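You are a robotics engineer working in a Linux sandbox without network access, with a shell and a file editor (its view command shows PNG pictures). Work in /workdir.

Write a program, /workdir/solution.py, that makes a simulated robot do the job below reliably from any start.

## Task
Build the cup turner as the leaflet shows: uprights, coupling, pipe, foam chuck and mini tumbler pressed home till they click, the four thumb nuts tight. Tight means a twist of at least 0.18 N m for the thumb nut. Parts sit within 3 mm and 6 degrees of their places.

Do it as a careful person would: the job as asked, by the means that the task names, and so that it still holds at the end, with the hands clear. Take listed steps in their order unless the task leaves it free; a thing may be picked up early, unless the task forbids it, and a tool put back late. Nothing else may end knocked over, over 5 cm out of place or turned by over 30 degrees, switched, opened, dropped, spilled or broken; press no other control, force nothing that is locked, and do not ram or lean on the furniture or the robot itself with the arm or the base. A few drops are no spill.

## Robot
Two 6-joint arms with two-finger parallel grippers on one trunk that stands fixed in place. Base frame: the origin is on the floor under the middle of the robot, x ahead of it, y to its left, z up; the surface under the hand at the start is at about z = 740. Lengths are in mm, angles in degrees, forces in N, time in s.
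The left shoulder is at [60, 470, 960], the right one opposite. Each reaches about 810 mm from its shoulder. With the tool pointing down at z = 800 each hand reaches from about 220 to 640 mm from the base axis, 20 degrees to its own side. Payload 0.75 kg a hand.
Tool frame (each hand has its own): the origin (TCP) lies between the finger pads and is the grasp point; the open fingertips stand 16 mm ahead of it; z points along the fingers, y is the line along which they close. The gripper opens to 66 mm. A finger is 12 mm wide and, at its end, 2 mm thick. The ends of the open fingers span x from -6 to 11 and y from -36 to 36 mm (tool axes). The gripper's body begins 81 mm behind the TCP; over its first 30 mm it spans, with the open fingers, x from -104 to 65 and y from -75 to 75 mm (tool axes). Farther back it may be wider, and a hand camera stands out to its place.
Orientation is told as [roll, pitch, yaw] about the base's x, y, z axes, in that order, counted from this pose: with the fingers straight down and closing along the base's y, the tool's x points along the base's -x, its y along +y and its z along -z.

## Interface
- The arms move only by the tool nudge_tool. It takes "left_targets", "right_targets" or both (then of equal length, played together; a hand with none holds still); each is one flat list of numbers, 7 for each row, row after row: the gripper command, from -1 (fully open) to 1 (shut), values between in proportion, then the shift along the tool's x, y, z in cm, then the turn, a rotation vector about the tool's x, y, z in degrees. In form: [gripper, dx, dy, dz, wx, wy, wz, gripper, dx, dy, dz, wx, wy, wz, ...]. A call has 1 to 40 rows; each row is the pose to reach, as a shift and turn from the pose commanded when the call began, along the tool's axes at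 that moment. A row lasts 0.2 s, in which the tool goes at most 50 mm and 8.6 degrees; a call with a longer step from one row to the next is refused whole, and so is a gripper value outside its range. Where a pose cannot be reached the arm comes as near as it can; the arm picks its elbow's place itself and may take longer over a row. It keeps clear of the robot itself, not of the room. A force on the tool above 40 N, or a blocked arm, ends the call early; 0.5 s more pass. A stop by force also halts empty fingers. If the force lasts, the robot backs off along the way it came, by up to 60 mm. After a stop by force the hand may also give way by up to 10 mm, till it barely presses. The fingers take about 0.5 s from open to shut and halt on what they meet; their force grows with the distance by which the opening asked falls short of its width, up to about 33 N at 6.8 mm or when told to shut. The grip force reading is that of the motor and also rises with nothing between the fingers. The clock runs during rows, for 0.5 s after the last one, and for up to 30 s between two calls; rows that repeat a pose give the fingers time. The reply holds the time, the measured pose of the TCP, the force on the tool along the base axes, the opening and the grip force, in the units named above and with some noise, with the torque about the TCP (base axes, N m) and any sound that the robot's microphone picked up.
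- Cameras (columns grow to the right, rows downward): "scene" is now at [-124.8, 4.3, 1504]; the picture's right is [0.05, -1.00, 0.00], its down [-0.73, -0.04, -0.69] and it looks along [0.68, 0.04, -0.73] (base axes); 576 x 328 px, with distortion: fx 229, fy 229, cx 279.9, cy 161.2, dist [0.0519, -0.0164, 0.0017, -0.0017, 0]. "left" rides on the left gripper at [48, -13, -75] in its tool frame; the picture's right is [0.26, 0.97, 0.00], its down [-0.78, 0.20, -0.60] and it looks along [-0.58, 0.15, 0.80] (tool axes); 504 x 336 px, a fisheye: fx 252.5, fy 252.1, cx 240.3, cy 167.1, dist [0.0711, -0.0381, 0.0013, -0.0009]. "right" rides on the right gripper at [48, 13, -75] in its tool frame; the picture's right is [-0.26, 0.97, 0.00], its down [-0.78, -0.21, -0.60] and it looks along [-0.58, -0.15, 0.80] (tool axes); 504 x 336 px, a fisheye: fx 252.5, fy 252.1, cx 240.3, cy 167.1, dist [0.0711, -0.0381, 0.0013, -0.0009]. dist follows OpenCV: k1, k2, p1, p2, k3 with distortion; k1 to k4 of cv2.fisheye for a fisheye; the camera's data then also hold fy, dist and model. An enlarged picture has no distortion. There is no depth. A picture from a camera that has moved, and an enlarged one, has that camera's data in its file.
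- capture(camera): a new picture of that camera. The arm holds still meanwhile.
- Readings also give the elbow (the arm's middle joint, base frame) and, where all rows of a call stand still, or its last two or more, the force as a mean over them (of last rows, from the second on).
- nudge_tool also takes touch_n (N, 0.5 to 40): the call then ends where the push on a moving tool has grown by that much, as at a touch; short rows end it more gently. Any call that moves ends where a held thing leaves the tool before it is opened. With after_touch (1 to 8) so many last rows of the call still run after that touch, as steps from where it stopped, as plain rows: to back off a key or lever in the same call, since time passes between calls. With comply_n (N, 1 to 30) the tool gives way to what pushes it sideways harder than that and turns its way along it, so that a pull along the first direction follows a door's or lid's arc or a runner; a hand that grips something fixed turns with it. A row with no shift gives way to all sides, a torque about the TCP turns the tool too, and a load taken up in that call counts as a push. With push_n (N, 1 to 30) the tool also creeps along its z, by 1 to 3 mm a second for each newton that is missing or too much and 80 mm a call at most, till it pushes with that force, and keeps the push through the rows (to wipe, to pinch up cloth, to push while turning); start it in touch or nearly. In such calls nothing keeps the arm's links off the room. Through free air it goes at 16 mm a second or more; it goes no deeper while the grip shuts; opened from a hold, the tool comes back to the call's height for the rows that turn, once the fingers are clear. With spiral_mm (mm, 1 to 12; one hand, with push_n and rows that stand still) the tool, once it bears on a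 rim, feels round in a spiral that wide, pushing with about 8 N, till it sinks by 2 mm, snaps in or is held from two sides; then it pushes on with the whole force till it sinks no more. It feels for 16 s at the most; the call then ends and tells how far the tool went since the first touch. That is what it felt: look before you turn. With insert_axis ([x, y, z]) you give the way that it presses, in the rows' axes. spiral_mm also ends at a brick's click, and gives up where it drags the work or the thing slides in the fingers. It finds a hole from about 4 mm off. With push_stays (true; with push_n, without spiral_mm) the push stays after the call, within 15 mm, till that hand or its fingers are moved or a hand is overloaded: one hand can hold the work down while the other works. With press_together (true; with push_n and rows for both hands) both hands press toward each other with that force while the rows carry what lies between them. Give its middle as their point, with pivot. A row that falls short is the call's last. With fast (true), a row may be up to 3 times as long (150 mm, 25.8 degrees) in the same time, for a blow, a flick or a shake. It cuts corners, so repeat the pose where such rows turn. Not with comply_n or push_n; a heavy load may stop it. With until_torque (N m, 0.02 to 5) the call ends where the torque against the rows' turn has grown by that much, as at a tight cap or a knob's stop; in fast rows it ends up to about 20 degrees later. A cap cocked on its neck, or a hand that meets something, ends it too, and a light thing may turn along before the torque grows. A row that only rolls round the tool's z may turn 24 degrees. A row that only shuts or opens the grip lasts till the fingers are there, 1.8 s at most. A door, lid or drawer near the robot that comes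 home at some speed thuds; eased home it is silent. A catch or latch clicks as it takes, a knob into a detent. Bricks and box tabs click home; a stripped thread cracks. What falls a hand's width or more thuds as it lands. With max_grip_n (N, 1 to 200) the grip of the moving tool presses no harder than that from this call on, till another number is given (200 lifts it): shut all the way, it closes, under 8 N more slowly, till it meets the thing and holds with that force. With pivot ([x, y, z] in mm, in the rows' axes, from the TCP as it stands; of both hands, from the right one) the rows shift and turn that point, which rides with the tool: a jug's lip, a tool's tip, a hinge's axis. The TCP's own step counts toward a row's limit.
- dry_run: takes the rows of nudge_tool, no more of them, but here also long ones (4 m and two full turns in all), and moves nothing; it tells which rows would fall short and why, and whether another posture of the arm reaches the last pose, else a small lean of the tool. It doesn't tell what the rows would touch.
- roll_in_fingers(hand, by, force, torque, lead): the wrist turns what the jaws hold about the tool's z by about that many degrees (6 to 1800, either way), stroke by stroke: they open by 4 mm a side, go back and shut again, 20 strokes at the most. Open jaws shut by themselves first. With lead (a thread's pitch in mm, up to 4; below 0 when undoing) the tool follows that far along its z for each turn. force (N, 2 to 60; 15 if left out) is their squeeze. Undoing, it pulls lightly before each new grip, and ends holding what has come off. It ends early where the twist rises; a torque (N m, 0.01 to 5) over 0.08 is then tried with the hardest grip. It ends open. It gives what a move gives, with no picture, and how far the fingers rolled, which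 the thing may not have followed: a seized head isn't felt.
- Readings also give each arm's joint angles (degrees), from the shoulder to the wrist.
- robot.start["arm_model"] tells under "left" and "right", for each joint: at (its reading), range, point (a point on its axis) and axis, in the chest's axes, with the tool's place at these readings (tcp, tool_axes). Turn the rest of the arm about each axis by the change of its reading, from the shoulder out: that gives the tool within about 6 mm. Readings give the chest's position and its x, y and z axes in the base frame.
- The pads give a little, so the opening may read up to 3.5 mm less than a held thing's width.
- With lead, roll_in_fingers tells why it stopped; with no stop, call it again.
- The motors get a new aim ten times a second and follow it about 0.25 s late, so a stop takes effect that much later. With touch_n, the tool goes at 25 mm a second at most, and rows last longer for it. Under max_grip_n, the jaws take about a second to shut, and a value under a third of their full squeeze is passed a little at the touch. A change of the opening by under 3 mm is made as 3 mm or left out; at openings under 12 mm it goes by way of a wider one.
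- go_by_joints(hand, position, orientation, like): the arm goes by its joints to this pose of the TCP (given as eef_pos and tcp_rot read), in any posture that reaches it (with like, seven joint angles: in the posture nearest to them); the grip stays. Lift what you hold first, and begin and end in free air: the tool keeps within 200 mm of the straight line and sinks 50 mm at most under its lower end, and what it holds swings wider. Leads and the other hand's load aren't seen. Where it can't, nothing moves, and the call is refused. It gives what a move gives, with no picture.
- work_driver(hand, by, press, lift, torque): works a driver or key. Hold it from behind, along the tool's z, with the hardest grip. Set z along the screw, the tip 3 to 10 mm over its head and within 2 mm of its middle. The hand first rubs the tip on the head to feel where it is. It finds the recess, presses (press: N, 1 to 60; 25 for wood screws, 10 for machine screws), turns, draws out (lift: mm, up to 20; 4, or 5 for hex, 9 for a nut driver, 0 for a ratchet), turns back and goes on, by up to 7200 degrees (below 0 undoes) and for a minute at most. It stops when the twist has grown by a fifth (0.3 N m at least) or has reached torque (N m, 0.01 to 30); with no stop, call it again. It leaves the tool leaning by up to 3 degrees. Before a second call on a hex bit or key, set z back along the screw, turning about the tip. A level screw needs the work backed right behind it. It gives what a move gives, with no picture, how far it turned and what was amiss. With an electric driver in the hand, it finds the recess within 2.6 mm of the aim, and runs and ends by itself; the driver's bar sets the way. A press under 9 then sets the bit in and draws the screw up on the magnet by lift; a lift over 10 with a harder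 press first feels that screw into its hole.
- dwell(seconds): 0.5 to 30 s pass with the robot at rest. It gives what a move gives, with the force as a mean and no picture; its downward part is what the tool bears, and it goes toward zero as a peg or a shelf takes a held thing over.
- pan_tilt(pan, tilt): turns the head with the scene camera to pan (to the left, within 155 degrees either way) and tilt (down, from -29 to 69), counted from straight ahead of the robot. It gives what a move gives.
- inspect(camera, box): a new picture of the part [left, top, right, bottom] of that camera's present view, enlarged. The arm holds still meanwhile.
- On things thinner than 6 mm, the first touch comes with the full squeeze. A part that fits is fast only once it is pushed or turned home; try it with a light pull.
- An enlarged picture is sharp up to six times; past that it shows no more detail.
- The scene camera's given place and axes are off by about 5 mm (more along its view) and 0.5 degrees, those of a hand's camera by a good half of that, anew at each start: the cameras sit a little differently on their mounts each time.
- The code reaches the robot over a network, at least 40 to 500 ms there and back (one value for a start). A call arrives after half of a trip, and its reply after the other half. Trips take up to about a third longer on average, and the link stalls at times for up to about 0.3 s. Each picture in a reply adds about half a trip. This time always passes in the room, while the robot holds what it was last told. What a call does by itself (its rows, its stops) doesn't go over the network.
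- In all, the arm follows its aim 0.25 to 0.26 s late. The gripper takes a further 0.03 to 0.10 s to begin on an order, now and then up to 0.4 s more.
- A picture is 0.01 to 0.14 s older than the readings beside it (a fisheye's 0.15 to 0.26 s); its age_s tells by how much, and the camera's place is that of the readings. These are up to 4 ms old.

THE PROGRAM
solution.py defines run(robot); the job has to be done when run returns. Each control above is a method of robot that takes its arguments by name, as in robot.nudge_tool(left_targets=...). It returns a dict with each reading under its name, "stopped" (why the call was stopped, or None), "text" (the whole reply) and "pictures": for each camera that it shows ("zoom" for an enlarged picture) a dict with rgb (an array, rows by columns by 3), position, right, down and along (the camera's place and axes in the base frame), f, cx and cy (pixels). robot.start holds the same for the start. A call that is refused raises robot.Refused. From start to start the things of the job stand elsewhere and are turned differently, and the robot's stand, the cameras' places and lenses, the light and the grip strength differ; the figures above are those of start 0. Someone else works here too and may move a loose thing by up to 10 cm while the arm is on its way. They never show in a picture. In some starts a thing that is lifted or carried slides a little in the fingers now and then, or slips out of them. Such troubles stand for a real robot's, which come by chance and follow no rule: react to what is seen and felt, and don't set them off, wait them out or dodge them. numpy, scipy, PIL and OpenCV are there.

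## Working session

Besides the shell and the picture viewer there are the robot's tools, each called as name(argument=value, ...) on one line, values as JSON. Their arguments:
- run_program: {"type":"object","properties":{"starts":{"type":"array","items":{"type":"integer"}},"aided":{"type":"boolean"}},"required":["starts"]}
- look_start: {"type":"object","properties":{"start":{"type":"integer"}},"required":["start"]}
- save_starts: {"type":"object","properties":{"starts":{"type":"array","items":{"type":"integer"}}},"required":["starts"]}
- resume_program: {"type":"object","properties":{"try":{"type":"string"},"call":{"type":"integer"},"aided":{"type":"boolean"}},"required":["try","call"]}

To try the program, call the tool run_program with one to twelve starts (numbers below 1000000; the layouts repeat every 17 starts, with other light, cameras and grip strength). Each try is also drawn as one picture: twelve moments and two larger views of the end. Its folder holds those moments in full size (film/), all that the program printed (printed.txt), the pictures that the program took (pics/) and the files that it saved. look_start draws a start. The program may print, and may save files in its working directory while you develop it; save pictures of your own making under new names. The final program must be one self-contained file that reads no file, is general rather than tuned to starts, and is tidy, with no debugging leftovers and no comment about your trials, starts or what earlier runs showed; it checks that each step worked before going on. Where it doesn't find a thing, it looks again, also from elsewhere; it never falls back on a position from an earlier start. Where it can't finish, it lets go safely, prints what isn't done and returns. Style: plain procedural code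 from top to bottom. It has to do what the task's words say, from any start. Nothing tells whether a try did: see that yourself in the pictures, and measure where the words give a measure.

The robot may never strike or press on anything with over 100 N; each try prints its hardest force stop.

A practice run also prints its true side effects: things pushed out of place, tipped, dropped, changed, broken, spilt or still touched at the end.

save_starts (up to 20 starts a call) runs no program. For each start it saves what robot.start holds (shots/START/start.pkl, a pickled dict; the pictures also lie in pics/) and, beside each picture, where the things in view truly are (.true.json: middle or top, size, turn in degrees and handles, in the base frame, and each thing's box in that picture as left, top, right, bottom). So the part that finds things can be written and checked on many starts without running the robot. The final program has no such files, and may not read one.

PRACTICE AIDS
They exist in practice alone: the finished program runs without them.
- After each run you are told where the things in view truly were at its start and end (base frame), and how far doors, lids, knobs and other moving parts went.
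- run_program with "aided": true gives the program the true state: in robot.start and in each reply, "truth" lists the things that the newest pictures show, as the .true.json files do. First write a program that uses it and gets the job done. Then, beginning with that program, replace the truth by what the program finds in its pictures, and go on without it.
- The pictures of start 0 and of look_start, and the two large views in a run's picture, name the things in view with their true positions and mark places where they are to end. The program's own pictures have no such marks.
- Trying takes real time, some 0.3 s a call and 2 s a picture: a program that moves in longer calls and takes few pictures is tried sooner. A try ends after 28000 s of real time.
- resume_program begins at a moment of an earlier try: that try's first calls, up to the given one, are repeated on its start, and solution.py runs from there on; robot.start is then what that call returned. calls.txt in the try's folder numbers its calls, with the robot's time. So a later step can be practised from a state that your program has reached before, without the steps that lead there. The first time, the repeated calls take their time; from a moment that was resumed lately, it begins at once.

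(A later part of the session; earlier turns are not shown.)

```bash
cd /workdir; cat src/l_fit.py src/m_run.py; cat dev.py
```

```text
# ---------------------------------------------------------------- fitting parts

AXIS_Z = BASE_TOP + AXIS_HEIGHT
DOWNWARD, ENDWISE = -Z, -X
HOLDING_DOWN, TIGHT = 20.0, 0.33
BRACING_SPOTS = [(MOTOR_X, 0, AXIS_Z + 36)] + [(x, s * 52, BASE_TOP) for x in (-151, 90, 120, 152) for s in SIDES]


def seat_pose(seat):
    return the("base")["pose"] @ seat["place"]


def seat_way(seat):
    return the("base")["pose"][:3, :3] @ seat["way"]


def seated(thing, seat):
    """Of the poses in which a thing sits in its seat, the one nearest to its own."""
    options = seat_pose(seat) @ symmetries(thing["kind"])
    best = options[norm(to_vector(options @ inverse(thing["pose"]))[:, 3:]).argmin()]
    if SYMMETRY.get(thing["kind"], 1) > 2:
        return pose(aligning(thing["pose"][:3, 2], best[:3, 2])[:3, :3] @ thing["pose"][:3, :3], best[:3, 3])
    return best


def way_out_of(seat):
    return -(seat["depth"] + 2.5 - seat["short"]) * seat_way(seat) + 14 * Z


def entered(thing, seat):
    """Whether a thing is past the mouth of its seat."""
    miss, way = step_between(thing["pose"], seated(thing, seat), np.zeros(3)), seat_way(seat)
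    return -8 < miss[:3] @ way < seat["depth"] - 1 and norm(np.cross(miss[:3], way)) < 4 and norm(miss[3:]) < 10


def clicks_owed():
    """How many of the push fits on the base have not clicked, or have popped out since."""
    return sum(part["seat"]["click"] for part in mounted()) - world["clicks"] + world["pops"]


def look_at_seat(hand, seat):
    """Tells how the held thing stands to its seat. For long things the scene camera helps."""
    thing = arms[hand]["held"]
    model = MODELS[thing["kind"]]
    points = np.r_[outline_of(model, thing["pose"], 5), around(seat_pose(seat)[:3, 3] - seat["depth"] * seat_way(seat), 50)]
    views = [snap(hand, points)]
    put(the("base"), fit_base(views[0]))
    if model["radius"] > 50:
        view = snap("scene", np.r_[points, outline_of(MODELS["base"], the("base")["pose"], 0)])
        views.append(dict(view, camera=the("base")["pose"] @ inverse(fit_base(view)) @ view["camera"]))
    fit_held(hand, views)


def line_up(hand, seat):
    """Brings the held thing to the mouth of its seat; gives the tool's pose at the seat and the tool's point that leads."""
    thing = arms[hand]["held"]
    inside, taken = entered(thing, seat), thing["in hand"]
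    for _ in range(4):
        check_hold(hand)
        look_at_seat(hand, seat)
        way, askew = seat_way(seat), turn(the("base")["pose"][:3, 1], -seat["lean"], seat_pose(seat)[:3, 3])
        goal = askew @ seated(thing, seat) @ inverse(thing["in hand"])
        mouth, lead = shift(-(seat["depth"] + 2.5) * way) @ goal, apply(inverse(goal), seat_pose(seat)[:3, 3])
        miss = step_between(tool_pose(hand), mouth, lead)
        slid = norm(step_between(taken, thing["in hand"], MODELS[thing["kind"]]["middle"]) * [1, 1, 1, 0.6, 0.6, 0.6]) > 5
        if slid and np.isinf(tool_costs(hand, goal[None], np.array([open_width(thing["grip"])]), way_out_of(seat), standing_things())[0]):
            raise Setback(f"the {thing['kind']} has slid in the fingers")
        if inside or norm(np.cross(miss[:3], way)) < 1.5 * seat["play"] and abs(miss[:3] @ way) < 3 and norm(miss[3:]) < 2:
            break
        if norm(miss[:2]) > 5 or norm(miss[3:]) > 5:
            glide(hand, shift(8 * Z) @ mouth, 60)
        settle(hand, mouth, lead, way, seat["play"], 1.8)
    return goal, lead


def push_through(hand, path, lead, force, helper):
    """Goes through rows of joint angles while the leading point pushes with a force. A helping hand pushes back."""
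    aims = aims_for(hand, path)[0] + strain(hand, lead, force)
    aims = {hand: np.vstack([aims, aims[-1]])}
    if helper and force.any():
        aims[helper] = [push_aim(helper, TIP, -0.7 * force - HOLDING_DOWN * Z)]
    send(aims)


def work_in(hand, seat, goal, lead, helper):
    """Goes along the seat's way in short steps till the part is down or clicks. Where it is held up, it pushes harder,
    and at the mouth it feels round. Gives the distance left."""
    way, force, stuck, held = seat_way(seat), 0, False, arms[hand]["held"]
    end, most = (-8, 28) if seat["click"] else (seat["short"], 8)
    left = step_between(tool_pose(hand), goal, lead)[:3] @ way
    while left > end and force <= most and -arms[hand]["force"] @ way < 33 and clicks_owed() > -bool(held):
        stride = 2.5 if stuck else 10 if 13 < left < seat["depth"] - 5 and force <= 4 else 5
        target = shift(-max(left - stride, min(end - 3, left - 2)) * way) @ goal
        push_through(hand, paced(hand, straight_line(hand, tool_pose(hand), target), 30), lead, force * way, helper)
        before, left = left, step_between(tool_pose(hand), goal, lead)[:3] @ way
        stuck = before - left < 0.3 * stride
        force += 4 * stuck
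        if stuck and held and left > max(seat["depth"] - 5, end) and force <= 16:
            ring = np.c_[arc((0, 0), min(1 + force / 4, 4), 0, 396, 12), np.zeros(12)] @ aligning(Z, way)[:3, :3].T
            push_through(hand, joints_for(hand, shift(np.r_[ring, [0 * way]] + (1 - left) * way) @ goal), lead, force * way, helper)
            left = step_between(tool_pose(hand), goal, lead)[:3] @ way
    send({hand: [resting_aim(hand, joints(hand))] * 2 for hand in (hand, helper or hand)})
    return left


def screw_on(hand):
    """Runs the gripped nut down in strokes of the wrist, then tightens it in short steps till the wrist bears enough twist."""
    arm = arms[hand]
    down = arm["read"][5] < 130 and roll(hand, 20, 0, 6, until_torque=0.1)
    for _ in range(28):
        if arm["read"][5] > (150 if down else 100):
            roll(hand, -60 if down else -60 * ((arm["read"][5] + 165) // 60), 41)
        if not down:
            down = roll(hand, 150 - arm["read"][5], 0, until_torque=0.1)
            continue
        roll(hand, np.clip(100 * (TIGHT + arm["twist"]), 4, 10), 0, 4)
        if -arm["twist"] > TIGHT:
            return
    raise Setback("the thumb nut does not get tight")


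def poise(hand, spots, way, beside):
    """Brings shut fingers before one of some spots of the build, the first if it can, clear of the other arm in some postures.
    Gives the tool's pose with its tip on the spot."""
    tools = shift(apply(the("base")["pose"], spots))[:, None] @ leaning_tools() @ shift(-TIP)
    costs = (np.minimum(np.arange(len(spots)), 1)[:, None] + angle_between(tools[..., :3, 2], -Z) / 30).ravel()
    tools = tools.reshape(-1, 4, 4)
    q = joints_for(hand, shift(-7 * way) @ tools)
    k = np.flatnonzero(np.minimum(joint_room(q), joint_room(joints_for(hand, shift(-20 * way) @ tools))) > 4)
    room = np.min([(arm_gaps(hand, q[k], 0, standing_things(), None, 25, posture) / np.r_[LEEWAY, [8] * 7]).min(1, initial=3)
                   for posture in beside], 0) if len(k) else [0]
    if max(room) < 0.9:
        raise OutOfReach(f"the {hand} hand finds no place to press on")
    tool = tools[k[np.argmin(costs[k] + np.abs(q[k] - joints(hand)).max(1) / 200 + 6 / np.maximum(room, 1e-3))]]
    arms[hand]["grip"] = 0.95
    travel(hand, shift(-20 * way) @ tool)
    return tool


def hold_down(hand, beside):
    glide(hand, shift(-2 * Z) @ poise(hand, BRACING_SPOTS, -Z, beside), 30, False)
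    for share in (0.4, 1):
        send({hand: [push_aim(hand, TIP, -share * HOLDING_DOWN * Z)] * 2})


def nearer_hand(point):
    return min(HANDS, key=lambda hand: norm((point - SHOULDERS[hand])[:2]))


def press_home(seat):
    """Presses with the fingertips on what stands out farthest over a push fit."""
    way, spots = seat_way(seat), []
    for aside in (0 * Y, 31 * Y, -31 * Y) if seat["way"] is DOWNWARD else (0 * Z, 9 * Z):
        line = seat["place"][:3, 3] + aside - np.outer(np.arange(260, 0, -0.5), seat["way"])
        spots.append(line[np.argmax(gaps(apply(the("base")["pose"], line), 0, mounted(), 2, False) < 0)])
    hand = nearer_hand(apply(the("base")["pose"], spots[0]))
    helper = other(hand) if seat["way"] is ENDWISE else None
    make_room(hand)
    tool = poise(hand, spots, way, [joints(other(hand))])
    if helper:
        hold_down(helper, [joints(hand), joints_for(hand, tool)])
    work_in(hand, dict(seat, depth=0), shift(min(seat["depth"] / 3, 12) * way) @ tool, TIP, helper)
    glide(hand, shift(-20 * way) @ tool, 50)
    if helper:
        glide(helper, shift(30 * Z) @ tool_pose(helper))


def attach(thing, T):
    thing["on base"] = inverse(the("base")["pose"]) @ T
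    put(the("base"), the("base")["pose"])


def fit_part(thing, seat):
    """Brings a thing into its seat and lets go; a nut is screwed tight first."""
    hand, tool = bring(thing, {"pose": shift(-seat["short"] * seat_way(seat)) @ seat_pose(seat), "way out": way_out_of(seat)})
    before = shift(way_out_of(seat)) @ tool
    if not entered(thing, seat):
        travel(hand, before)
    helper = other(hand) if seat["way"] is ENDWISE else None
    if helper:
        hold_down(helper, joints_for(hand, np.array([tool, before])))
    goal, lead = line_up(hand, seat)
    left = work_in(hand, seat, goal, lead, helper)
    check_hold(hand)
    clicked = clicks_owed() < 0
    if not clicked and left > max(seat["short"] + 5, 0.4 * seat["depth"]):
        glide(hand, shift(-(seat["depth"] + 6) * seat_way(seat)) @ goal, 40)
        raise Setback(f"the {thing['kind']} did not go in")
    arms[hand]["held"] = None
    thing.update(seat=seat, slack=thing["kind"] == "thumb nut")
    attach(thing, shift(-max(left, 3) * seat_way(seat) * (seat["click"] and not clicked)) @ seated(thing, seat))
    if thing["slack"]:
        screw_on(hand)
        thing["slack"] = False
    let_go(hand)
    if helper:
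        glide(helper, shift(30 * Z) @ tool_pose(helper))


def look_in_seat(thing, seat):
    """Fits a thing that was let go in its seat: from where the hand is and, if it isn't seen there, from two more sides."""
    model, way, sights, best = MODELS[thing["kind"]], seat_way(seat), [], dict(NO_FIT, pose=thing["pose"])
    hand = min(HANDS, key=lambda hand: norm(tool_pose(hand)[:3, 3] - middle_of(thing)))
    for again in range(3):
        if again or norm(tool_pose(hand)[:3, 3] - middle_of(thing)) > model["radius"] + 90:
            hand = nearer_hand(middle_of(thing))
            make_room(hand)
            T, q = viewpoints(hand, middle_of(thing), 170 + model["radius"], 25)
            along = (T @ arms[hand]["mount"])[:, :3, 2]
            novelty = np.min([np.minimum(angle_between(along, sight), 40) for sight in [way, *sights]], 0)
            travel(hand, T[np.argmax(novelty - np.abs(q - joints(hand)).max(1) / 10)])
        view = snap(hand, outline_of(model, thing["pose"], 40))
        sights.append(view["camera"][:3, 2])
        put(the("base"), fit_base(view))
        doubt = doubt_of((0.7, 0.7, 2.5), (2, 2, 20 if thing["kind"] == "thumb nut" else 2), aligning(Z, way))
        fit = fit_near([aimed_at(view, thing)], model, seated(thing, seat), doubt)
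        miss = step_between(seated(thing, seat), fit["pose"], model["middle"])
        if fit["score"] > 0.27 and miss[:3] @ way > -2.6 and norm(np.cross(miss[:3], way)) < 2.6 and norm(miss[3:]) < 5:
            return dict(fit, pose=shift(-(miss[:3] @ way) * way) @ fit["pose"], sits=True)
        best = max(best, fit, key=merit)
    return dict(best, sits=False)


def spare(seat):
    """The part for a seat: the one that is there or in a hand already, else the one that has given the least trouble."""
    parts = [thing for thing in world["things"] if thing["kind"] == seat["kind"] and thing.get("seat", seat) is seat]
    return min(parts, key=lambda part: ("seat" not in part, all(arm["held"] is not part for arm in arms.values()), part["lost"], len(part["misses"])))


def mount(seat):
    """Fits the part of a seat and checks it. If it is not home, it is left to be taken again."""
    thing = spare(seat)
    for needed in (thing, the("base")):
        if needed["lost"]:
            raise Setback(f"the {needed['kind']} was not found")
    if "on base" not in thing:
        fit_part(thing, seat)
    for push_fit in [seat] * seat["click"] + [part["seat"] for part in mounted() if part["seat"]["click"]][:3]:
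        if clicks_owed() > 0:
            press_home(push_fit)
    if seat["click"] and clicks_owed() <= 0:
        attach(thing, seated(thing, seat))
        return
    fit = look_in_seat(thing, seat)
    if fit["sits"] and not seat["click"] and not thing["slack"]:
        attach(thing, fit["pose"])
        return
    del thing["on base"]
    threaded = thing["kind"] == "thumb nut" and entered(dict(thing, pose=fit["pose"]), seat)
    thing.update({"pose": fit["pose"], "doubt": doubt_of(2, 2), "way out": -(seat["depth"] + 6) * seat_way(seat) * (not threaded)})
    raise Setback(f"the {thing['kind']} is not home") if fit["score"] > 0.27 else missed(thing)


# ---------------------------------------------------------------- the job

def new_seat(kind, place, depth, way=DOWNWARD, click=False, play=0.7, short=0.8, lean=0.0):
    """Where a part goes on the base. It goes in along a way for some depth, with some play, and is let go a little short.
    A lean holds its far end up meanwhile."""
    return dict(kind=kind, place=place, depth=depth, way=way, click=click, play=play, short=short, lean=lean, shunned=[])


def clamped(x, clamp, height, stud):
    """The seats of a clamp, its washers and its nuts."""
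    return ([new_seat(clamp, shift(x, 0, AXIS_Z), stud)]
            + [new_seat("washer", shift(x, s * STUD_Y, AXIS_Z + height), stud - height, short=4) for s in SIDES]
            + [new_seat("thumb nut", shift(x, s * STUD_Y, AXIS_Z + height + 3), stud - height - 3, short=4) for s in SIDES])


SEATS = [
    *[new_seat("cord peg", shift(PEG_X, s * PEG_Y, 6.7), BASE_TOP - 6.7) for s in SIDES],
    new_seat("drip pan", shift(PAN_X, 0, BASE_TOP), 4, play=1),
    new_seat("motor upright", shift(MOTOR_X, 0, BASE_TOP), TENON, click=True),
    new_seat("pipe upright", shift(PIPE_X, 0, BASE_TOP), TENON, click=True),
    new_seat("motor", shift(MOTOR_X - 11, 0, AXIS_Z) @ LYING, 25),
    *clamped(MOTOR_X, "motor clamp", 36, 53),
    new_seat("coupling", shift(-107, 0, AXIS_Z - 0.7) @ LYING, 13, ENDWISE, True),
    new_seat("pipe", shift(-87, 0, AXIS_Z - 0.7) @ LYING, 13, ENDWISE, True, lean=2),
    *clamped(PIPE_X, "pipe clamp", 22, 39),
    new_seat("foam chuck", shift(68.5, 0, AXIS_Z) @ LYING, 30, ENDWISE, True, 1),
    new_seat("tumbler", shift(35.5, 0, AXIS_Z) @ LYING, 77, ENDWISE, True, 1),
]


def survey():
    world["things"].clear()
    survey_table()
    calibrate()
    survey_parts()


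def draw_back(hand):
    """Takes the strain off an arm. Unless it has a part in its fingers, it lets go and leaves what it is close to."""
    arm = arms[hand]
    relax(hand)
    if arm["held"] and arm["held"]["kind"] != "base":
        with contextlib.suppress(Lost):
            check_hold(hand)
            return
    if arm["held"] or arm["squeeze"] > 8 and arm["opening"] > 4:
        let_go(hand)
    elif arm_gaps(hand, joints(hand)[None], arm["opening"], standing_things()).min() < 8:
        glide(hand, tool_pose(hand) @ shift(0, 0, -25), 60)


def regroup():
    """After a setback: frees the hands and looks for what is lost."""
    for hand in HANDS:
        with contextlib.suppress(Setback):
            draw_back(hand)
    if any(thing["lost"] for thing in world["things"]) or not any(arm["held"] for arm in arms.values()):
        for hand in HANDS:
            park(hand)
    if any(thing["lost"] for thing in world["things"]) and len(world["table shade"]) > 2:
        for kind in TRAYS:
            check_tray(the(kind))
        find_lost()


def persist(step, *arguments, tries=8):
    for attempt in range(tries):
        try:
            if attempt:
                regroup()
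            return step(*arguments)
        except Setback as setback:
            print(f"Setback: {setback}.")
    raise Setback(f"it failed {tries} times")


def next_step(seats):
    """Fills the first of the seats. A place of the base from which that proves out of reach is shunned from then on."""
    if "seat" not in spare(seats[0]):
        move_base(seats)
    try:
        mount(seats[0])
    except OutOfReach:
        seats[0]["shunned"].append(the("base")["pose"][:2, 3])
        raise


def run(robot):
    undone = list(SEATS)
    try:
        wake(robot)
        persist(survey, tries=3)
        while undone:
            persist(next_step, undone)
            undone.pop(0)
    except (Setback, robot.Refused) as reason:
        print(f"Giving up, as {reason}.")
    for step, hand in itertools.product((draw_back, put_away, park), HANDS):
        with contextlib.suppress(Setback, robot.Refused):
            step(hand)
    if undone or clicks_owed() > 0:
        print("Not done:", ", ".join(seat["kind"] for seat in undone) or "a push fit has not clicked")
    else:
        print("The cup turner is built.")
"""development helpers: logging of pictures and fits"""
import os; os.environ['OMP_NUM_THREADS']=os.environ['OPENBLAS_NUM_THREADS']='1'
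import sys,time,pickle,importlib.util,shutil; sys.path[:0]=['/workdir/tools']
import numpy as np,cv2,viz
cv2.setNumThreads(1); np.set_printoptions(suppress=True,linewidth=170,precision=1)
def load():
    shutil.copy('/workdir/core.py','core_used.py')
    sp=importlib.util.spec_from_file_location('core','core_used.py'); S=importlib.util.module_from_spec(sp); sp.loader.exec_module(S); return S
LOG=open('log.txt','w',buffering=1) if '/runs/' in os.getcwd() and not os.path.exists('log.txt') else sys.stdout; T0=time.time(); st=dict(calls=0,t=0,n=0,truth={},last=None)
def log(*a): print(f"[{st['calls']} {st['t']:.0f}s]",*a,file=LOG)
class Spy:
    def __init__(s,r): s.r=r; s.start=r.start; s.Refused=r.Refused
    def __getattr__(s,n):
        def f(**k):
            t=time.time(); r=getattr(s.r,n)(**k); st['real_'+n]=st.get('real_'+n,0)+time.time()-t; st['n_'+n]=st.get('n_'+n,0)+1; st['calls']+=1; st['t']=r.get('t',st['t']) or st['t']
            if 'truth' in r and n in('capture','inspect'): st['truth']=r['truth']
            if n not in('capture','inspect'):
                st['last']=r
                extra=[l for l in r['text'].split('\n') if l and not l.startswith(('t:','left_','right_','chest','head','left joints allow','right joints allow','stops so far'))]
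                if extra or r['stopped']: log('  >>',n,r['stopped'],extra)
            return r
        return f
def show(S,view,items,label):
    st['n']+=1; os.makedirs('ov',exist_ok=True)
    cv2.imwrite(f"ov/{st['n']:03d}.jpg",viz.overlay(S,view,items,1,f"{st['n']} {label}"),[1,92])
def name(S,m): return next((k for k,v in S.MODELS.items() if v is m),'group')
def pack(S,m):
    if m is S.PALM: return 'PALM'
    if 'members' in m: return [(pack(S,c),T) for c,T in m['members']]
    return next(([k] for k,v in S.MODELS.items() if v is m),None) and name(S,m) or [f is m for f in S.FINGERS].index(True)
def unpack(S,p): return S.PALM if p=='PALM' else S.group([(unpack(S,c),T) for c,T in p]) if isinstance(p,list) else S.MODELS[p] if isinstance(p,str) else S.FINGERS[p]
def truth_of(kind):
    key={'washer':'thick washer','motor':'gear motor','coupling':'brass coupling','pipe':'turner pipe','base':'turner base','group':'turner base','tumbler':'mini tumbler'}.get(kind,kind)
    return [(t['centre'],t.get('yaw'),t.get('tilt')) for t in st['truth'] or [] if t['name']==key]
def watch(S,keep=True):
    fn,se=S.fit_near,S.search
    def dump(view,**k):
        if keep: pickle.dump(dict(pic=dict(rgb=view['raw'],f=view['f'],cx=view['centre'][0],cy=view['centre'][1]),camera=view['camera'],name=view['name'],tools={h:(S.tool_pose(h),S.arms[h]['opening']) for h in S.HANDS},**k),open(f"ov/{st['n']:03d}.pkl",'wb'))
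    pr=S.prepare; S.prepare=lambda p,c:dict(pr(p,c),raw=p['rgb'])
    def fit_near(views,m,T,d):
        t0=time.process_time(); f=fn(views,m,T,d); e=S.step_between(T,f['pose'],m['middle']); nm=name(S,m)
        if nm=='group': nm=name(S,m['members'][0][0]).replace('group','fingers')+'+'
        tr=truth_of(nm); mid=S.apply(f['pose'],m['middle'])
        extra=('TRUE',min(tr,key=lambda t:S.norm(mid-t[0])),mid) if tr and 'members' not in m else ()
        for view in views:
            l=f"{nm} {view['name']} sc {f['score']:.2f} su {f['surprise']:.0f}"
            show(S,view,[(m,f['pose'])],l+f"\n{e}"); dump(view,model=pack(S,m),T=T,doubt=d,fit=f,covers=[(pack(S,c),P,fr) for c,P,fr in view['covers']])
        log(f"  #{st['n']}",nm,'+'.join(v['name'] for v in views),f"sc {f['score']:.2f} su {f['surprise']:.0f}",e,*extra,'%.1fs'%(time.process_time()-t0)); return f
    def search(view,th,spot,reach,*fits):
        t=time.process_time(); f=se(view,th,spot,reach,*fits); m=S.model_of(th); l=f"search {th['kind']} {view['name']} sc {f['score']:.2f} su {f['surprise']:.0f} ov {f.get('overlap',0):.2f}"
        show(S,view,[(m,f['pose'])] if 'pose' in f else [],l); log(f"  #{st['n']}",l,*( (S.apply(f['pose'],m['middle']),'up',f['pose'][2,:3].round(2).tolist()) if 'pose' in f else ()),'%.1fs'%(time.process_time()-t))
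        dump(view,kind=th['kind'],index=[t is th for t in S.world['things']].index(True),spot=spot,reach=reach,fit=f,world={k:v for k,v in S.world.items() if k not in('robot','lenses')},arms=S.arms); return f
    S.fit_near,S.search=fit_near,search
def replay(S,fn):
    d=pickle.load(open(fn,'rb')); d['view']=dict(S.prepare(d['pic'],d['camera']),name=d['name'])
    if 'model' in d: d['model']=unpack(S,d['model']); d['view']['covers']=[(unpack(S,c),P,fr) for c,P,fr in d['covers']]
    return d
def save(S,tag):
    w={k:v for k,v in S.world.items() if k!='robot'}; pickle.dump((w,S.arms,st['calls']),open(f'state_{tag}.pkl','wb')); log('SAVED',tag,'real %.0f cpu %.0f'%(time.time()-T0,time.process_time()),{k:round(v) for k,v in st.items() if k[:5]=='real_' or k[:2]=='n_'})
def restore(S,robot,fn):
    w,a,st['calls']=pickle.load(open(fn,'rb')); S.world.update(w,robot=robot); S.arms.update(a)
def use(S,g): g.update({k:v for k,v in vars(S).items() if not k.startswith('__')})
def note(S,h,tag,*a):
    A=S.arms[h]; r=st['last']; log(tag,'tcp',S.tool_pose(h)[:3,3],'F',A['force'],'M',np.round(r[h+'_wrist_torque'],2).tolist(),'w',A['opening'],'g',A['squeeze'],*a)
def trace(S):
    pl,se,tr=S.plan,S.settle,S.travel
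    def plan(th,seat):
        t=time.process_time(); r=pl(th,seat); h,g,p,T=r
        log('PLAN',th['kind'],h,'w',g['width'],'firm' if g['firm'] else '','seat' if p is seat else 'air' if 'divide' in p else 'stop' if 'cost' in p else 'here','tcp',T[:3,3],'z',T[:3,2].round(2).tolist(),'x',T[:3,0].round(2).tolist(),'%.1fs'%(time.process_time()-t)); return r
    def settle(h,T,p,*a):
        n=st['calls']; se(h,T,p,*a); log('  settle',st['calls']-n,S.step_between(T,S.tool_pose(h),p))
    S.plan,S.settle=plan,settle
    def wrap(n,after):
        f=getattr(S,n)
        def g(*a,**k):
            r=f(*a,**k); after(r,*a); return r
        setattr(S,n,g)
    wrap('set_opening',lambda r,h,w:w==0 and note(S,h,'  shut'))
    wrap('work_in',lambda r,h,*a:note(S,h,'  work_in left %.1f'%r))
    def pushed(r,h,path,lead,force,hp):
        log('  push n%d f%.0f'%(len(path),S.norm(force)),'miss',S.step_between(S.arm_poses(h,path[-1])[0],S.tool_pose(h),lead),'tcp',S.tool_pose(h)[:3,3],'F',S.arms[h]['force'],*(('help',S.tool_pose(hp)[:3,3],S.arms[hp]['force']) if hp else ()))
    wrap('push_through',pushed)
    wrap('roll',lambda r,h,by,w,*a:w==0 and log('  roll %.0f'%by,r,'j5 %.1f dq %.1f twist %.2f w %.1f'%(S.arms[h]['read'][5],(S.arms[h]['read']-S.arms[h]['aim'])[5],S.arms[h]['twist'],S.arms[h]['opening']),S.tool_pose(h)[:3,3]))
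    wrap('hold_down',lambda r,h,*a:note(S,h,'  hold_down'))
    wrap('look_in_seat',lambda r,th,seat:log('  look_in_seat',r['sits'],'%.2f'%r['score'],S.to_vector(S.inverse(S.seated(th,seat))@r['pose'])))
    wrap('press_home',lambda r,seat:log('  press_home',seat['kind'],'owed',S.clicks_owed()))
    wrap('set_aside',lambda r,p:log('  set_aside',p['kind'],S.middle_of(p)))
    wrap('calibrate',lambda r:log('calibrated',{h:S.arms[h]['offsets'].round(1).tolist() for h in S.HANDS},'table %.1f front %.0f'%(S.world['table'],S.world['front'])))
    wrap('survey_parts',lambda r:log('surveyed',*['\n     %s %s up %s%s'%(t['kind'],S.middle_of(t).round(),t['pose'][2,:3].round(1),' LOST'*bool(t['lost'])) for t in S.world['things'] if t['pose'] is not None]))
    S.print=lambda *a:(log('PRINT',*a),print(f"[{st['calls']} {st['t']:.0f}s]",*a))
    wrap('station',lambda r,*a:log('station',r[:3,3],'base',S.the('base')['pose'][:3,3],round(S.heading(S.the('base')['pose']))))

def drive(S,robot,first=0,last=20,skip=True,state=None):
    """the program's run(), with saved states; a seat that fails is skipped"""
    import traceback
    try:
        if state: restore(S,robot,state); relink(S)
        else: S.wake(robot); S.persist(S.survey,tries=2); save(S,0)
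        for k in range(first,last):
            log('=== SEAT',k,S.SEATS[k]['kind'])
            try: S.persist(S.next_step,S.SEATS[k:],tries=5)
            except S.Setback as e:
                S.print('FAILED seat',k,S.SEATS[k]['kind'],e)
                if not skip or k in (3,4,5,11,12): break
                for step in (S.draw_back,S.put_away):
                    for h in S.HANDS: step(h)
            save(S,k+1)
        for step in (S.draw_back,S.put_away,S.park):
            for h in S.HANDS: step(h)
    except Exception: S.print(traceback.format_exc())
    print('END',st['calls'],st['t'],'owed',S.clicks_owed(),'real %.0f cpu %.0f'%(time.time()-T0,time.process_time()))
def relink(S):
    for t in S.world['things']:
        if 'seat' in t: t['seat']=next(s for s in S.SEATS if s['kind']==t['seat']['kind'] and np.allclose(s['place'],t['seat']['place'],atol=3))
```

```bash
cd /workdir; for s in 19 24 22 38; do echo == $s; grep SAVED runs/035_start$s/log.txt | cut -c1-260 | sed -n '1p;4p;8p;12p;$p'; done; nproc; free -g; cat tools/fake.py; cat /tmp/d2.py; cat tools/s1.py; cat tools/crop.py
```

```text
== 19
[47 91s] SAVED 0 real 152 cpu 27 {'real_nudge_tool': 65, 'n_nudge_tool': 15, 'real_pan_tilt': 2, 'n_pan_tilt': 1, 'real_capture': 1, 'n_capture': 1, 'real_inspect': 55, 'n_inspect': 30}
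[132 265s] SAVED 3 real 368 cpu 47 {'real_nudge_tool': 232, 'n_nudge_tool': 84, 'real_pan_tilt': 2, 'n_pan_tilt': 1, 'real_capture': 1, 'n_capture': 1, 'real_inspect': 84, 'n_inspect': 46}
[237 453s] SAVED 7 real 591 cpu 75 {'real_nudge_tool': 389, 'n_nudge_tool': 165, 'real_pan_tilt': 2, 'n_pan_tilt': 1, 'real_capture': 1, 'n_capture': 1, 'real_inspect': 120, 'n_inspect': 70}
[515 1072s] SAVED 11 real 1333 cpu 153 {'real_nudge_tool': 971, 'n_nudge_tool': 395, 'real_pan_tilt': 2, 'n_pan_tilt': 1, 'real_capture': 1, 'n_capture': 1, 'real_inspect': 196, 'n_inspect': 118}
[967 2120s] SAVED 19 real 2644 cpu 308 {'real_nudge_tool': 1958, 'n_nudge_tool': 724, 'real_pan_tilt': 2, 'n_pan_tilt': 1, 'real_capture': 1, 'n_capture': 1, 'real_inspect': 366, 'n_inspect': 241}
== 24
[51 107s] SAVED 0 real 183 cpu 33 {'real_nudge_tool': 80, 'n_nudge_tool': 16, 'real_pan_tilt': 2, 'n_pan_tilt': 1, 'real_capture': 1, 'n_capture': 1, 'real_inspect': 65, 'n_inspect': 33}
[137 290s] SAVED 3 real 399 cpu 51 {'real_nudge_tool': 246, 'n_nudge_tool': 84, 'real_pan_tilt': 2, 'n_pan_tilt': 1, 'real_capture': 1, 'n_capture': 1, 'real_inspect': 96, 'n_inspect': 51}
[342 720s] SAVED 7 real 902 cpu 135 {'real_nudge_tool': 588, 'n_nudge_tool': 232, 'real_pan_tilt': 2, 'n_pan_tilt': 1, 'real_capture': 1, 'n_capture': 1, 'real_inspect': 171, 'n_inspect': 108}
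[668 1467s] SAVED 11 real 1723 cpu 247 {'real_nudge_tool': 1200, 'n_nudge_tool': 499, 'real_pan_tilt': 2, 'n_pan_tilt': 1, 'real_capture': 1, 'n_capture': 1, 'real_inspect': 264, 'n_inspect': 167}
[1450 3231s] SAVED 20 real 4268 cpu 675 {'real_nudge_tool': 2859, 'n_nudge_tool': 981, 'real_pan_tilt': 2, 'n_pan_tilt': 1, 'real_capture': 1, 'n_capture': 1, 'real_inspect': 725, 'n_inspect': 467}
== 22
[47 84s] SAVED 0 real 148 cpu 30 {'real_nudge_tool': 67, 'n_nudge_tool': 15, 'real_pan_tilt': 2, 'n_pan_tilt': 1, 'real_capture': 1, 'n_capture': 1, 'real_inspect': 48, 'n_inspect': 30}
[141 270s] SAVED 3 real 393 cpu 65 {'real_nudge_tool': 250, 'n_nudge_tool': 90, 'real_pan_tilt': 2, 'n_pan_tilt': 1, 'real_capture': 1, 'n_capture': 1, 'real_inspect': 75, 'n_inspect': 49}
[193 349s] SAVED 5 real 494 cpu 77 {'real_nudge_tool': 324, 'n_nudge_tool': 132, 'real_pan_tilt': 2, 'n_pan_tilt': 1, 'real_capture': 1, 'n_capture': 1, 'real_inspect': 88, 'n_inspect': 59}
== 38
[47 106s] SAVED 0 real 155 cpu 23 {'real_nudge_tool': 82, 'n_nudge_tool': 18, 'real_pan_tilt': 2, 'n_pan_tilt': 1, 'real_capture': 1, 'n_capture': 1, 'real_inspect': 47, 'n_inspect': 27}
[408 716s] SAVED 3 real 835 cpu 90 {'real_nudge_tool': 595, 'n_nudge_tool': 310, 'real_pan_tilt': 2, 'n_pan_tilt': 1, 'real_capture': 1, 'n_capture': 1, 'real_inspect': 143, 'n_inspect': 96}
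[516 894s] SAVED 7 real 1047 cpu 116 {'real_nudge_tool': 747, 'n_nudge_tool': 396, 'real_pan_tilt': 2, 'n_pan_tilt': 1, 'real_capture': 1, 'n_capture': 1, 'real_inspect': 174, 'n_inspect': 118}
[814 1550s] SAVED 11 real 1771 cpu 200 {'real_nudge_tool': 1310, 'n_nudge_tool': 642, 'real_pan_tilt': 2, 'n_pan_tilt': 1, 'real_capture': 1, 'n_capture': 1, 'real_inspect': 251, 'n_inspect': 170}
[2077 3798s] SAVED 20 real 5004 cpu 548 {'real_nudge_tool': 3726, 'n_nudge_tool': 1563, 'real_pan_tilt': 2, 'n_pan_tilt': 1, 'real_capture': 1, 'n_capture': 1, 'real_inspect': 724, 'n_inspect': 512}
2
               total        used        free      shared  buff/cache   available
Mem:               3           0           3           0           0           3
Swap:              0           0           0
"""kinematic dry run of the whole job on all layouts: fake.py layouts..."""
import sys,os; sys.path.insert(0,'/workdir')
import dev, core as S, numpy as np, time, traceback
from scipy.spatial.transform import Rotation
OFF={0:(-12,10),1:(0,0),2:(-11,2),3:(0,-50),4:(46,-86),5:(100,50),6:(0,-44),7:(100,-100),8:(50,0),9:(0,-50),10:(0,0),11:(100,50),12:(50,-50),13:(150,50),14:(50,-150),15:(0,0),16:(50,-90)}
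BASE={0:(481,73,-114),1:(459,58,15),2:(455,74,14),3:(449,-3,-13),4:(539,2,104),5:(532,120,-91),6:(462,27,-154),7:(527,-2,63),8:(483,56,-151),9:(481,89,-15),10:(468,58,163),11:(578,138,147),12:(502,38,-119),13:(591,186,148),14:(562,-108,-90),15:(449,60,146),16:(451,-10,-110)}
class R:
    class Refused(Exception): pass
    def __init__(s):
        s.cmd={h:S.pose(S.DOWN,[220,.85*S.SHOULDERS[h][1],1100]) for h in S.HANDS}; s.w=dict.fromkeys(S.HANDS,66.); s.t=0; s.width=dict.fromkeys(S.HANDS,0); s.n=0; s.pics=0
    def reply(s):
        r=dict(text='',stopped=None,t=s.t)
        for h in S.HANDS:
            q=S.joints_for(h,s.cmd[h]); T=S.arm_poses(h,q+S.friction_band(h,q)[0])[0]
            r.update({h+'_eef_pos':T[:3,3],h+'_tcp_rot':Rotation.from_matrix(T[:3,:3]@S.DOWN).as_euler('xyz',degrees=True),h+'_gripper_width':s.w[h],h+'_grip_force':30,h+'_force':[0,0,0],h+'_wrist_torque':np.zeros(3)})
        return r
    def nudge_tool(s,**k):
        for h in S.HANDS:
            if h+'_targets' in k:
                a=np.reshape(k[h+'_targets'],(-1,7)); n=len(a); s.cmd[h]=s.cmd[h]@S.from_vector(np.r_[a[-1,1:4]*10,a[-1,4:]]); s.w[h]=33*(1-a[-1,0])
                if a[-1,0]==1: s.w[h]=s.width[h]
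        s.t+=.2*n+1; s.n+=1; return s.reply()
def setup(L,disorder=True):
    dx,dy=OFF[L]; r=R(); S.world.clear(); S.world.update(robot=r,table=740.,front=250.+dx,wall=409+dy+340.,things=[],clicks=0,pops=0)
    for h in S.HANDS: S.arms[h]=dict(offsets=np.zeros(6),friction=np.zeros(6)+.03,grip=-1.,held=None,mount=S.pose(np.array([[.26*(1 if h=='left' else -1),.97,0],[-.78,.2*(1 if h=='left' else -1),-.6],[-.58,.15*(1 if h=='left' else -1),.8]]).T,[48,-13 if h=='left' else 13,-75]))
    S.take_readings(r.reply())
    for h in S.HANDS: S.forget_aim(h)
    S.new_thing('base',S.on_table(*BASE[L])); S.new_thing('leaflet',S.on_table(665+dx,170+dy,0))
    for k,y in (('left tray',409),('right tray',-258)):
        T=S.on_table(443+dx,y+dy,-90); S.new_thing(k,T)
        for kind,p in S.TRAYS[k]: S.new_thing(kind,T@p)
    def lay(th,x,y,up,a):
        m=S.MODELS[th['kind']]; th['pose']=None; th['pose']=S.let_down(th['kind'],S.shift(x,y,800)@S.turn(S.Z,a)@S.aligning(np.array(up,float),S.Z)@S.shift(-m['middle']),-S.Z)
    nuts=[t for t in S.world['things'] if t['kind']=='thumb nut']
    if disorder:
        if L in (0,3,9,10,12,16): lay(nuts[0],306+dx,-135+dy,(0,.81,.59),40*L)
        if L in (13,15): lay(nuts[1],300+dx,-215+dy,(0,0,-1),40*L)
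        if L in (7,8): lay(S.the('motor upright'),*{7:(641,524,(1,0,0),-130),8:(578,612,(1,0,0),88)}[L])
        if L in (10,14): lay(S.the('motor upright'),*{10:(594,492,(0,0,1),55),14:(644,353,(0,0,1),11)}[L])
        if L==14: lay(S.the('pipe clamp'),318,304,(1,0,0),0)
    return r
def stub():
    def snap(c,p): S.world['robot'].t+=1; S.world['robot'].pics+=1; return dict(camera=np.eye(4),name=c)
    S.search=lambda v,th,*a:dict(pose=th['pose'],score=.8,doubt=S.doubt_of(.3,.3),surprise=0)
    S.snap=snap; S.aimed_at=lambda v,*a:v
    S.fit_near=lambda v,m,T,d:dict(pose=T,score=.8,doubt=S.doubt_of(.3,.3),surprise=0)
    tk=S.take
    def take(h,th,g,*a): S.world['robot'].width[h]=g['width']; tk(h,th,g,*a); th['kind']=='base' and legs.append('%s%s'%(h[0],g['tool'][:2,3].round().astype(int).tolist()))
    S.take=take
    wi=S.work_in
    def work_in(h,seat,*a): r=wi(h,dict(seat,click=False),*a); S.world['clicks']+=seat['click']; return r
    S.work_in=work_in
    S.push_aim=lambda h,p,f:S.resting_aim(h,S.joints(h))
    S.friction_band=lambda h,q:(0*q,0*q)
    if hasattr(S,'screw_on'): S.screw_on=lambda h:setattr(S.world['robot'],'t',S.world['robot'].t+70)
    pl=S.plan
    def plan(th,seat):
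        r=pl(th,seat); h,g,p,T=r; legs.append(h[0].upper()+('>' if S.arms[h]['held'] is th else '<')+('seat' if p is seat else 'air' if 'divide' in p else 'stop' if 'cost' in p else '')+'%.0f'%S.angle_between(T[:3,2],-S.Z)); return r
    S.plan=plan
    sa=S.set_aside
    def set_aside(p): sa(p); legs.append('ASIDE %s %s'%(p['kind'],S.middle_of(p).round()))
    S.set_aside=set_aside
legs=[]
if __name__=='__main__':
    stub()
    for L in map(int,sys.argv[1:]):
        r=setup(L); t0=time.process_time(); out=[]
        try:
            for seat in S.SEATS: seat['shunned']=[]
            for k,seat in enumerate(S.SEATS[:int(os.environ.get('N',20))]):
                for attempt in range(3):
                    legs.clear(); b=S.the('base')['pose'][:2,3].round()
                    try: S.next_step(S.SEATS[k:]); ok=True
                    except S.OutOfReach as e:
                        ok=False; legs.append('OUT '+str(e))
                    if S.norm(b-S.the('base')['pose'][:2,3])>3: out.append('BASE %s'%S.the('base')['pose'][:2,3].round())
                    if legs[:]!=['L<0','L>seat0'] and legs!=['R<0','R>seat0']: out.append(seat['kind']+' '+' '.join(legs))
                    if ok: break
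                else: raise S.Setback('gave up')
        except S.Setback as e: out.append(f'FAILED {legs} {e} '+' '.join(f.name for f in traceback.extract_tb(e.__traceback__)))
        print(L,'t %.0f calls %d pics %d cpu %.0f'%(r.t,r.n,r.pics,time.process_time()-t0),' | '.join(out),flush=True)
import sys; sys.path[:0]=['/workdir','/workdir/tools']
import fake,dev, core as S, numpy as np
from core import *
fake.stub(); r=fake.setup(7)
dev.restore(S,r,'/workdir/runs/035_start24/state_13.pkl'); dev.relink(S)
for h in HANDS: print('aim-read',(arms[h]['aim']-arms[h]['read']).round(2),arms[h]['trust']); arms[h]['aim']=arms[h]['read'].copy(); r.cmd[h]=arm_poses(h,arms[h]['aim'])[0]; r.w[h]=arms[h]['opening']; print(h,tool_pose(h)[:3,3],tool_pose(h)[:3,2].round(2),tool_pose(h)[:3,1].round(2),joints(h),arms[h]['opening'])
fo=S.follow
def follow(h,path,speed,free=True):
    rows=paced(h,path,speed)
    for o in (arms[h]['opening'],34):
        g=arm_gaps(h,rows,o,standing_things(),arms[h]['held'],60); print(h,o,g.min(1).round(),g.argmin(1))
    print(arm_poses(h,rows)[0][:,:3,3].round()); fo(h,path,speed,free)
S.follow=follow
th=the('pipe clamp'); seat=SEATS[13]
h,g,p,T=plan(th,{"pose": seat_pose(seat), "way out": way_out_of(seat)})
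make_room(h); arms[h]['grip']=1-34/33; travel(h,T@shift(0,0,-45))
import sys,time; sys.path.insert(0,'/tmp')
from crop import *
import viz
def load(run,n):
    d=dev.replay(S,f'/workdir/runs/{run}/ov/{n:03d}.pkl'); S.world.update(d['world']); S.arms.update(d['arms']); return d,S.world['things'][d['index']]
if __name__=='__main__':
    ims=[]
    for a in sys.argv[1:]:
        run,n=a.split(':'); d,th=load('035_start'+run if len(run)<3 else run,int(n)); t=time.time()
        f=S.search(d['view'],th,d['spot'],d['reach']); m=S.model_of(th)
        print(a,'old %.2f'%d['fit']['score'],'new %.2f su %.0f ov %.2f'%(f['score'],f['surprise'],f.get('overlap',0)),S.apply(f['pose'],S.MODELS[th['kind']]['middle']),f['pose'][2,:3].round(2).tolist(),round(S.heading(f['pose'])),'spot',d['spot'],d['reach'],'%.1fs'%(time.time()-t))
        cv2.imwrite(f'/tmp/s_{len(ims)}.jpg',viz.overlay(S,d['view'],[(m,f['pose'])],1,a)); ims.append(f'/tmp/s_{len(ims)}.jpg')
    import os; os.system('python3 /workdir/tools/mont.py /tmp/m.jpg 4 0.8 '+' '.join(ims))
import sys,pickle,cv2,numpy as np
sys.path.insert(0,'/workdir'); sys.path.insert(0,'/workdir/tools')
import importlib.util
sp=importlib.util.spec_from_file_location('core','/workdir/core.py'); S=importlib.util.module_from_spec(sp); sp.loader.exec_module(S)
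import dev
def crop(fn,model=None,T=None,size=300,k=1.25):
    d=dev.replay(S,fn); v=d['view']; m=model or d.get('model') or S.MODELS[d['kind']]; T=d['fit']['pose'] if T is None else T
    px=S.project(v,S.apply(T,m['hull'])); c=(px.max(0)+px.min(0))/2; h=(px.max(0)-px.min(0)).max()/2*k; s=size/(2*h)
    A=np.array([[s,0,size/2-s*c[0]],[0,s,size/2-s*c[1]]]); raw=cv2.warpAffine(np.ascontiguousarray(d['pic']['rgb'][...,::-1]),A,(size,size),flags=cv2.INTER_CUBIC)
    ov=raw.copy(); kk=S.visible_edges(v,m,T)
    for p in S.project(v,S.apply(T,m['points'][kk])): cv2.circle(ov,tuple(np.round((A@np.r_[p,1])*8).astype(int)),5,(0,255,255),-1,cv2.LINE_AA,3)
    cv2.putText(raw,fn.split('/')[-1][:-4],(3,12),0,0.45,(0,255,255),1)
    return np.vstack([raw,ov])
if __name__=='__main__':
    cv2.imwrite('/tmp/m.jpg',np.hstack([crop(f'/workdir/runs/{sys.argv[1]}/ov/{int(n):03d}.pkl') for n in sys.argv[2:]]))
```

```bash
cd /workdir; grep -n "station\|PRINT\|=== SEAT\|>>" runs/035_start38/log.txt | cut -c1-220 | head -70
```

```text
89:[47 106s] === SEAT 0 cord peg
90:[47 106s] station [358.   34.  739.5] base [537.9  -1.  739.5] 103
96:[58 140s] station [358.   34.  739.5] base [359.7 -23.7 739.5] 180
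101:[70 171s]   >> nudge_tool stopped in row 15 (left hand): the arm was blocked; the commanded pose is now the measured one ['stopped in row 15 (left hand): the arm was blocked; the commanded pose is now the measured on
102:[70 171s] PRINT Setback: the move was stopped: stopped in row 15 (left hand): the arm was blocked; the commanded pose is now the measured one.
103:[75 181s] station [358.   34.  739.5] base [332.5  19.8 739.5] -110
106:[77 186s] PRINT Setback: the base is not where it was.
110:[86 194s] station [358.   34.  739.5] base [325.2  15.6 739.5] -126
116:[104 228s] station [358.   34.  739.5] base [357.   37.8 739.5] -90
122:[117 247s] station [358.   34.  739.5] base [355.8  35.  739.5] -90
128:[128 264s] station [358.   34.  739.5] base [356.4  35.7 739.5] -90
134:[139 281s] station [358.   34.  739.5] base [356.6  36.  739.5] -90
140:[152 300s] station [358.   34.  739.5] base [356.7  36.2 739.5] -90
146:[165 320s] station [358.   34.  739.5] base [355.9  35.3 739.5] -90
152:[177 338s] station [358.   34.  739.5] base [356.9  35.6 739.5] -90
158:[189 357s] station [358.   34.  739.5] base [356.9  35.  739.5] -90
164:[201 376s] station [358.   34.  739.5] base [357.2  35.6 739.5] -90
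170:[212 393s] PRINT Setback: the base could not be brought within reach.
171:[215 400s] station [358.   34.  739.5] base [356.4  36.  739.5] -90
177:[226 419s] station [358.   34.  739.5] base [357.   36.4 739.5] -90
183:[237 437s] station [358.   34.  739.5] base [356.4  35.4 739.5] -90
189:[249 455s] station [358.   34.  739.5] base [356.9  35.5 739.5] -90
195:[260 473s] station [358.   34.  739.5] base [356.1  36.2 739.5] -90
201:[273 493s] station [358.   34.  739.5] base [357.7  35.8 739.5] -90
207:[287 514s] station [358.   34.  739.5] base [357.5  36.5 739.5] -90
213:[299 533s] station [358.   34.  739.5] base [356.8  36.8 739.5] -89
219:[312 554s] station [358.   34.  739.5] base [357.   35.7 739.5] -90
225:[325 574s] station [358.   34.  739.5] base [357.3  35.6 739.5] -90
231:[337 593s] PRINT Setback: the base could not be brought within reach.
232:[340 600s] station [358.   34.  739.5] base [355.5  35.5 739.5] -90
235:[342 605s] PRINT Setback: the base is not where it was.
236:[342 605s] PRINT FAILED seat 0 cord peg it failed 5 times
238:[344 608s] === SEAT 1 cord peg
239:[344 608s] PRINT Setback: the base was not found.
243:[353 615s] station [368.5 -20.8 739.5] base [368.5 -20.8 739.5] -88
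264:[375 657s] === SEAT 2 drip pan
265:[375 657s] station [358.   34.  739.5] base [368.6 -19.8 739.5] -88
271:[388 682s] station [355.7  31.7 739.5] base [355.7  31.7 739.5] -90
294:[408 716s] === SEAT 3 motor upright
295:[408 716s] station [355.1  31.9 739.5] base [355.1  31.9 739.5] -90
317:[431 758s]   >> nudge_tool None ['heard: snap']
321:[434 762s] === SEAT 4 pipe upright
322:[434 762s] station [355.7  30.9 739.5] base [355.7  30.9 739.5] -90
344:[456 800s]   >> nudge_tool None ['heard: snap']
348:[459 805s] === SEAT 5 motor
349:[459 805s] station [355.   31.3 739.5] base [355.   31.3 739.5] -90
373:[485 848s] === SEAT 6 motor clamp
374:[485 848s] station [355.7  31.6 739.5] base [355.7  31.6 739.5] -90
407:[516 894s] === SEAT 7 washer
408:[516 894s] station [354.4  30.6 739.5] base [354.4  30.6 739.5] -91
431:[540 936s] === SEAT 8 washer
432:[540 936s] station [354.8  31.2 739.5] base [354.8  31.2 739.5] -91
455:[560 968s] === SEAT 9 thumb nut
456:[560 968s] station [354.3  31.3 739.5] base [354.3  31.3 739.5] -90
490:[616 1124s]   >> nudge_tool stopped in row 7 (left hand): the torque grew by the amount asked; the commanded pose is now the measured one ['stopped in row 7 (left hand): the torque grew by the amount asked; the comma
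501:[625 1139s] PRINT Setback: the thumb nut is not home.
512:[636 1161s]   >> nudge_tool stopped in row 3 (left hand): the torque grew by the amount asked; the commanded pose is now the measured one ['stopped in row 3 (left hand): the torque grew by the amount asked; the comma
522:[644 1174s] PRINT Setback: the thumb nut is not home.
533:[657 1202s]   >> nudge_tool stopped in row 3 (left hand): the torque grew by the amount asked; the commanded pose is now the measured one ['stopped in row 3 (left hand): the torque grew by the amount asked; the comma
543:[665 1216s] PRINT Setback: the thumb nut is not home.
554:[678 1240s]   >> nudge_tool stopped in row 3 (left hand): the torque grew by the amount asked; the commanded pose is now the measured one ['stopped in row 3 (left hand): the torque grew by the amount asked; the comma
563:[684 1249s] === SEAT 10 thumb nut
564:[684 1249s] station [352.2  32.  739.5] base [352.2  32.  739.5] -92
597:[744 1422s]   >> nudge_tool stopped in row 6 (left hand): the torque grew by the amount asked; the commanded pose is now the measured one ['stopped in row 6 (left hand): the torque grew by the amount asked; the comma
609:[754 1439s] PRINT Setback: the thumb nut is not home.
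620:[769 1466s]   >> nudge_tool stopped in row 3 (left hand): the torque grew by the amount asked; the commanded pose is now the measured one ['stopped in row 3 (left hand): the torque grew by the amount asked; the comma
630:[777 1481s] PRINT Setback: the thumb nut is not home.
641:[788 1503s]   >> nudge_tool stopped in row 3 (left hand): the torque grew by the amount asked; the commanded pose is now the measured one ['stopped in row 3 (left hand): the torque grew by the amount asked; the comma
651:[796 1518s] PRINT Setback: the thumb nut is not home.
662:[808 1542s]   >> nudge_tool stopped in row 3 (left hand): the torque grew by the amount asked; the commanded pose is now the measured one ['stopped in row 3 (left hand): the torque grew by the amount asked; the comma
```

```bash
cd /workdir; grep -n -A28 "=== SEAT 18" runs/035_start24/log.txt | cut -c1-250 | head -60
```

```text
968:[1054 2335s] === SEAT 18 foam chuck
969-[1054 2335s] station [ 442.5 -191.7  739.4] base [ 442.5 -191.7  739.4] -91
970-[1054 2335s] PLAN foam chuck right w 44 firm here tcp [ 585.6 -380.1  783.6] z [0.0, -0.0, -1.0] x [0.1, -1.0, 0.0] 0.8s
971-[1056 2345s]   #439 foam chuck right sc 0.75 su 5 [-1.5 -0.8  2.1  0.  -0.1  1.8] 0.1s
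972-[1057 2348s]   settle 1 [-1.  -0.6  0.4  0.   0.2 -0. ]
973-[1060 2352s]   settle 2 [-0.  -0.1 -0.4  0.2 -0.   0. ]
974-[1061 2354s]   >> nudge_tool stopped in row 2 (right hand): the held thing left the tool; the commanded pose is now the measured one ['stopped in row 2 (right hand): the held thing left the tool; the commanded pose is now the measured one']
975-[1061 2354s] PRINT Setback: the move was stopped: stopped in row 2 (right hand): the held thing left the tool; the commanded pose is now the measured one.
976-[1065 2363s] station [ 442.5 -191.7  739.4] base [ 442.5 -191.7  739.4] -91
977-[1065 2363s] PLAN foam chuck right w 44 firm here tcp [ 583.9 -380.9  785.6] z [0.0, -0.0, -1.0] x [0.13, -0.99, 0.0] 0.8s
978-[1066 2368s]   >> nudge_tool None ['heard: thud']
979-[1067 2368s]   #440 foam chuck right sc 0.13 su 0 [ 0.9  1.3  0.2 -0.1 -0.   0. ] 0.2s
980-[1067 2368s]   #441 search foam chuck right sc 0.06 su -12 ov -0.00 [ 585.3 -382.6  776.8] up [-1.0, 0.0, 0.01] 0.9s
981-[1067 2368s] PRINT Setback: the foam chuck is not where it was.
982-[1071 2377s]   #442 left tray scene sc 0.96 su 4 [-1.1  0.2 -0.3 -0.1  0.1 -0. ] 0.1s
983-[1072 2377s]   #443 right tray scene sc 0.93 su 2 [-1.  -3.4 -0.1  0.1  0.1  0.6] 0.3s
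984-[1076 2377s]   #444 search foam chuck scene sc 0.10 su 0 ov 0.00 [476.  464.7 761.6] up [1.0, 0.0, 0.01] 0.7s
985-[1077 2377s]   #445 search foam chuck scene sc 0.10 su 1 ov 0.00 [629.  411.  783.9] up [0.99, 0.01, 0.11] 0.7s
986-[1078 2377s]   #446 search foam chuck scene sc 0.09 su 1 ov 0.00 [543.7 434.9 766. ] up [1.0, -0.0, -0.07] 0.5s
987-[1079 2377s]   #447 search foam chuck scene sc 0.10 su 1 ov 0.00 [359.  409.  761.3] up [1.0, 0.02, 0.04] 0.6s
988-[1080 2377s]   #448 search foam chuck scene sc 0.11 su 0 ov 0.00 [709.2 380.7 766. ] up [1.0, 0.01, -0.01] 0.5s
989-[1081 2377s]   #449 search foam chuck scene sc 0.10 su 1 ov 0.00 [704.1 204.8 768.4] up [0.99, -0.0, -0.11] 0.7s
990-[1084 2392s]   #450 search foam chuck right sc 0.28 su 0 ov 0.00 [ 525.  -338.1  782.8] up [1.0, 0.01, -0.0] 1.1s
991-[1085 2392s]   #451 search foam chuck right sc 0.02 su 0 ov 0.00 [ 773.8 -215.5  761.3] up [1.0, -0.01, 0.01] 0.2s
992-[1086 2392s]   #452 search foam chuck right sc 0.21 su 0 ov 0.00 [534.1 -86.1 761.4] up [1.0, -0.0, 0.01] 0.9s
993-[1087 2392s]   #453 search foam chuck right sc 0.13 su 0 ov 0.00 [ 843.5 -372.4  761.7] up [1.0, 0.01, 0.04] 0.6s
994-[1088 2392s]   #454 search foam chuck right sc 0.07 su 0 ov -0.00 [ 777.  -423.7  761.9] up [1.0, -0.0, -0.07] 1.0s
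995-[1092 2408s]   #455 search foam chuck left sc 0.09 su 1 ov 0.00 [572.6 434.7 765.8] up [1.0, 0.0, -0.07] 0.8s
996-[1093 2408s]   #456 search foam chuck left sc 0.14 su 0 ov 0.00 [531.6 438.6 761.3] up [1.0, -0.0, 0.02] 0.7s
```

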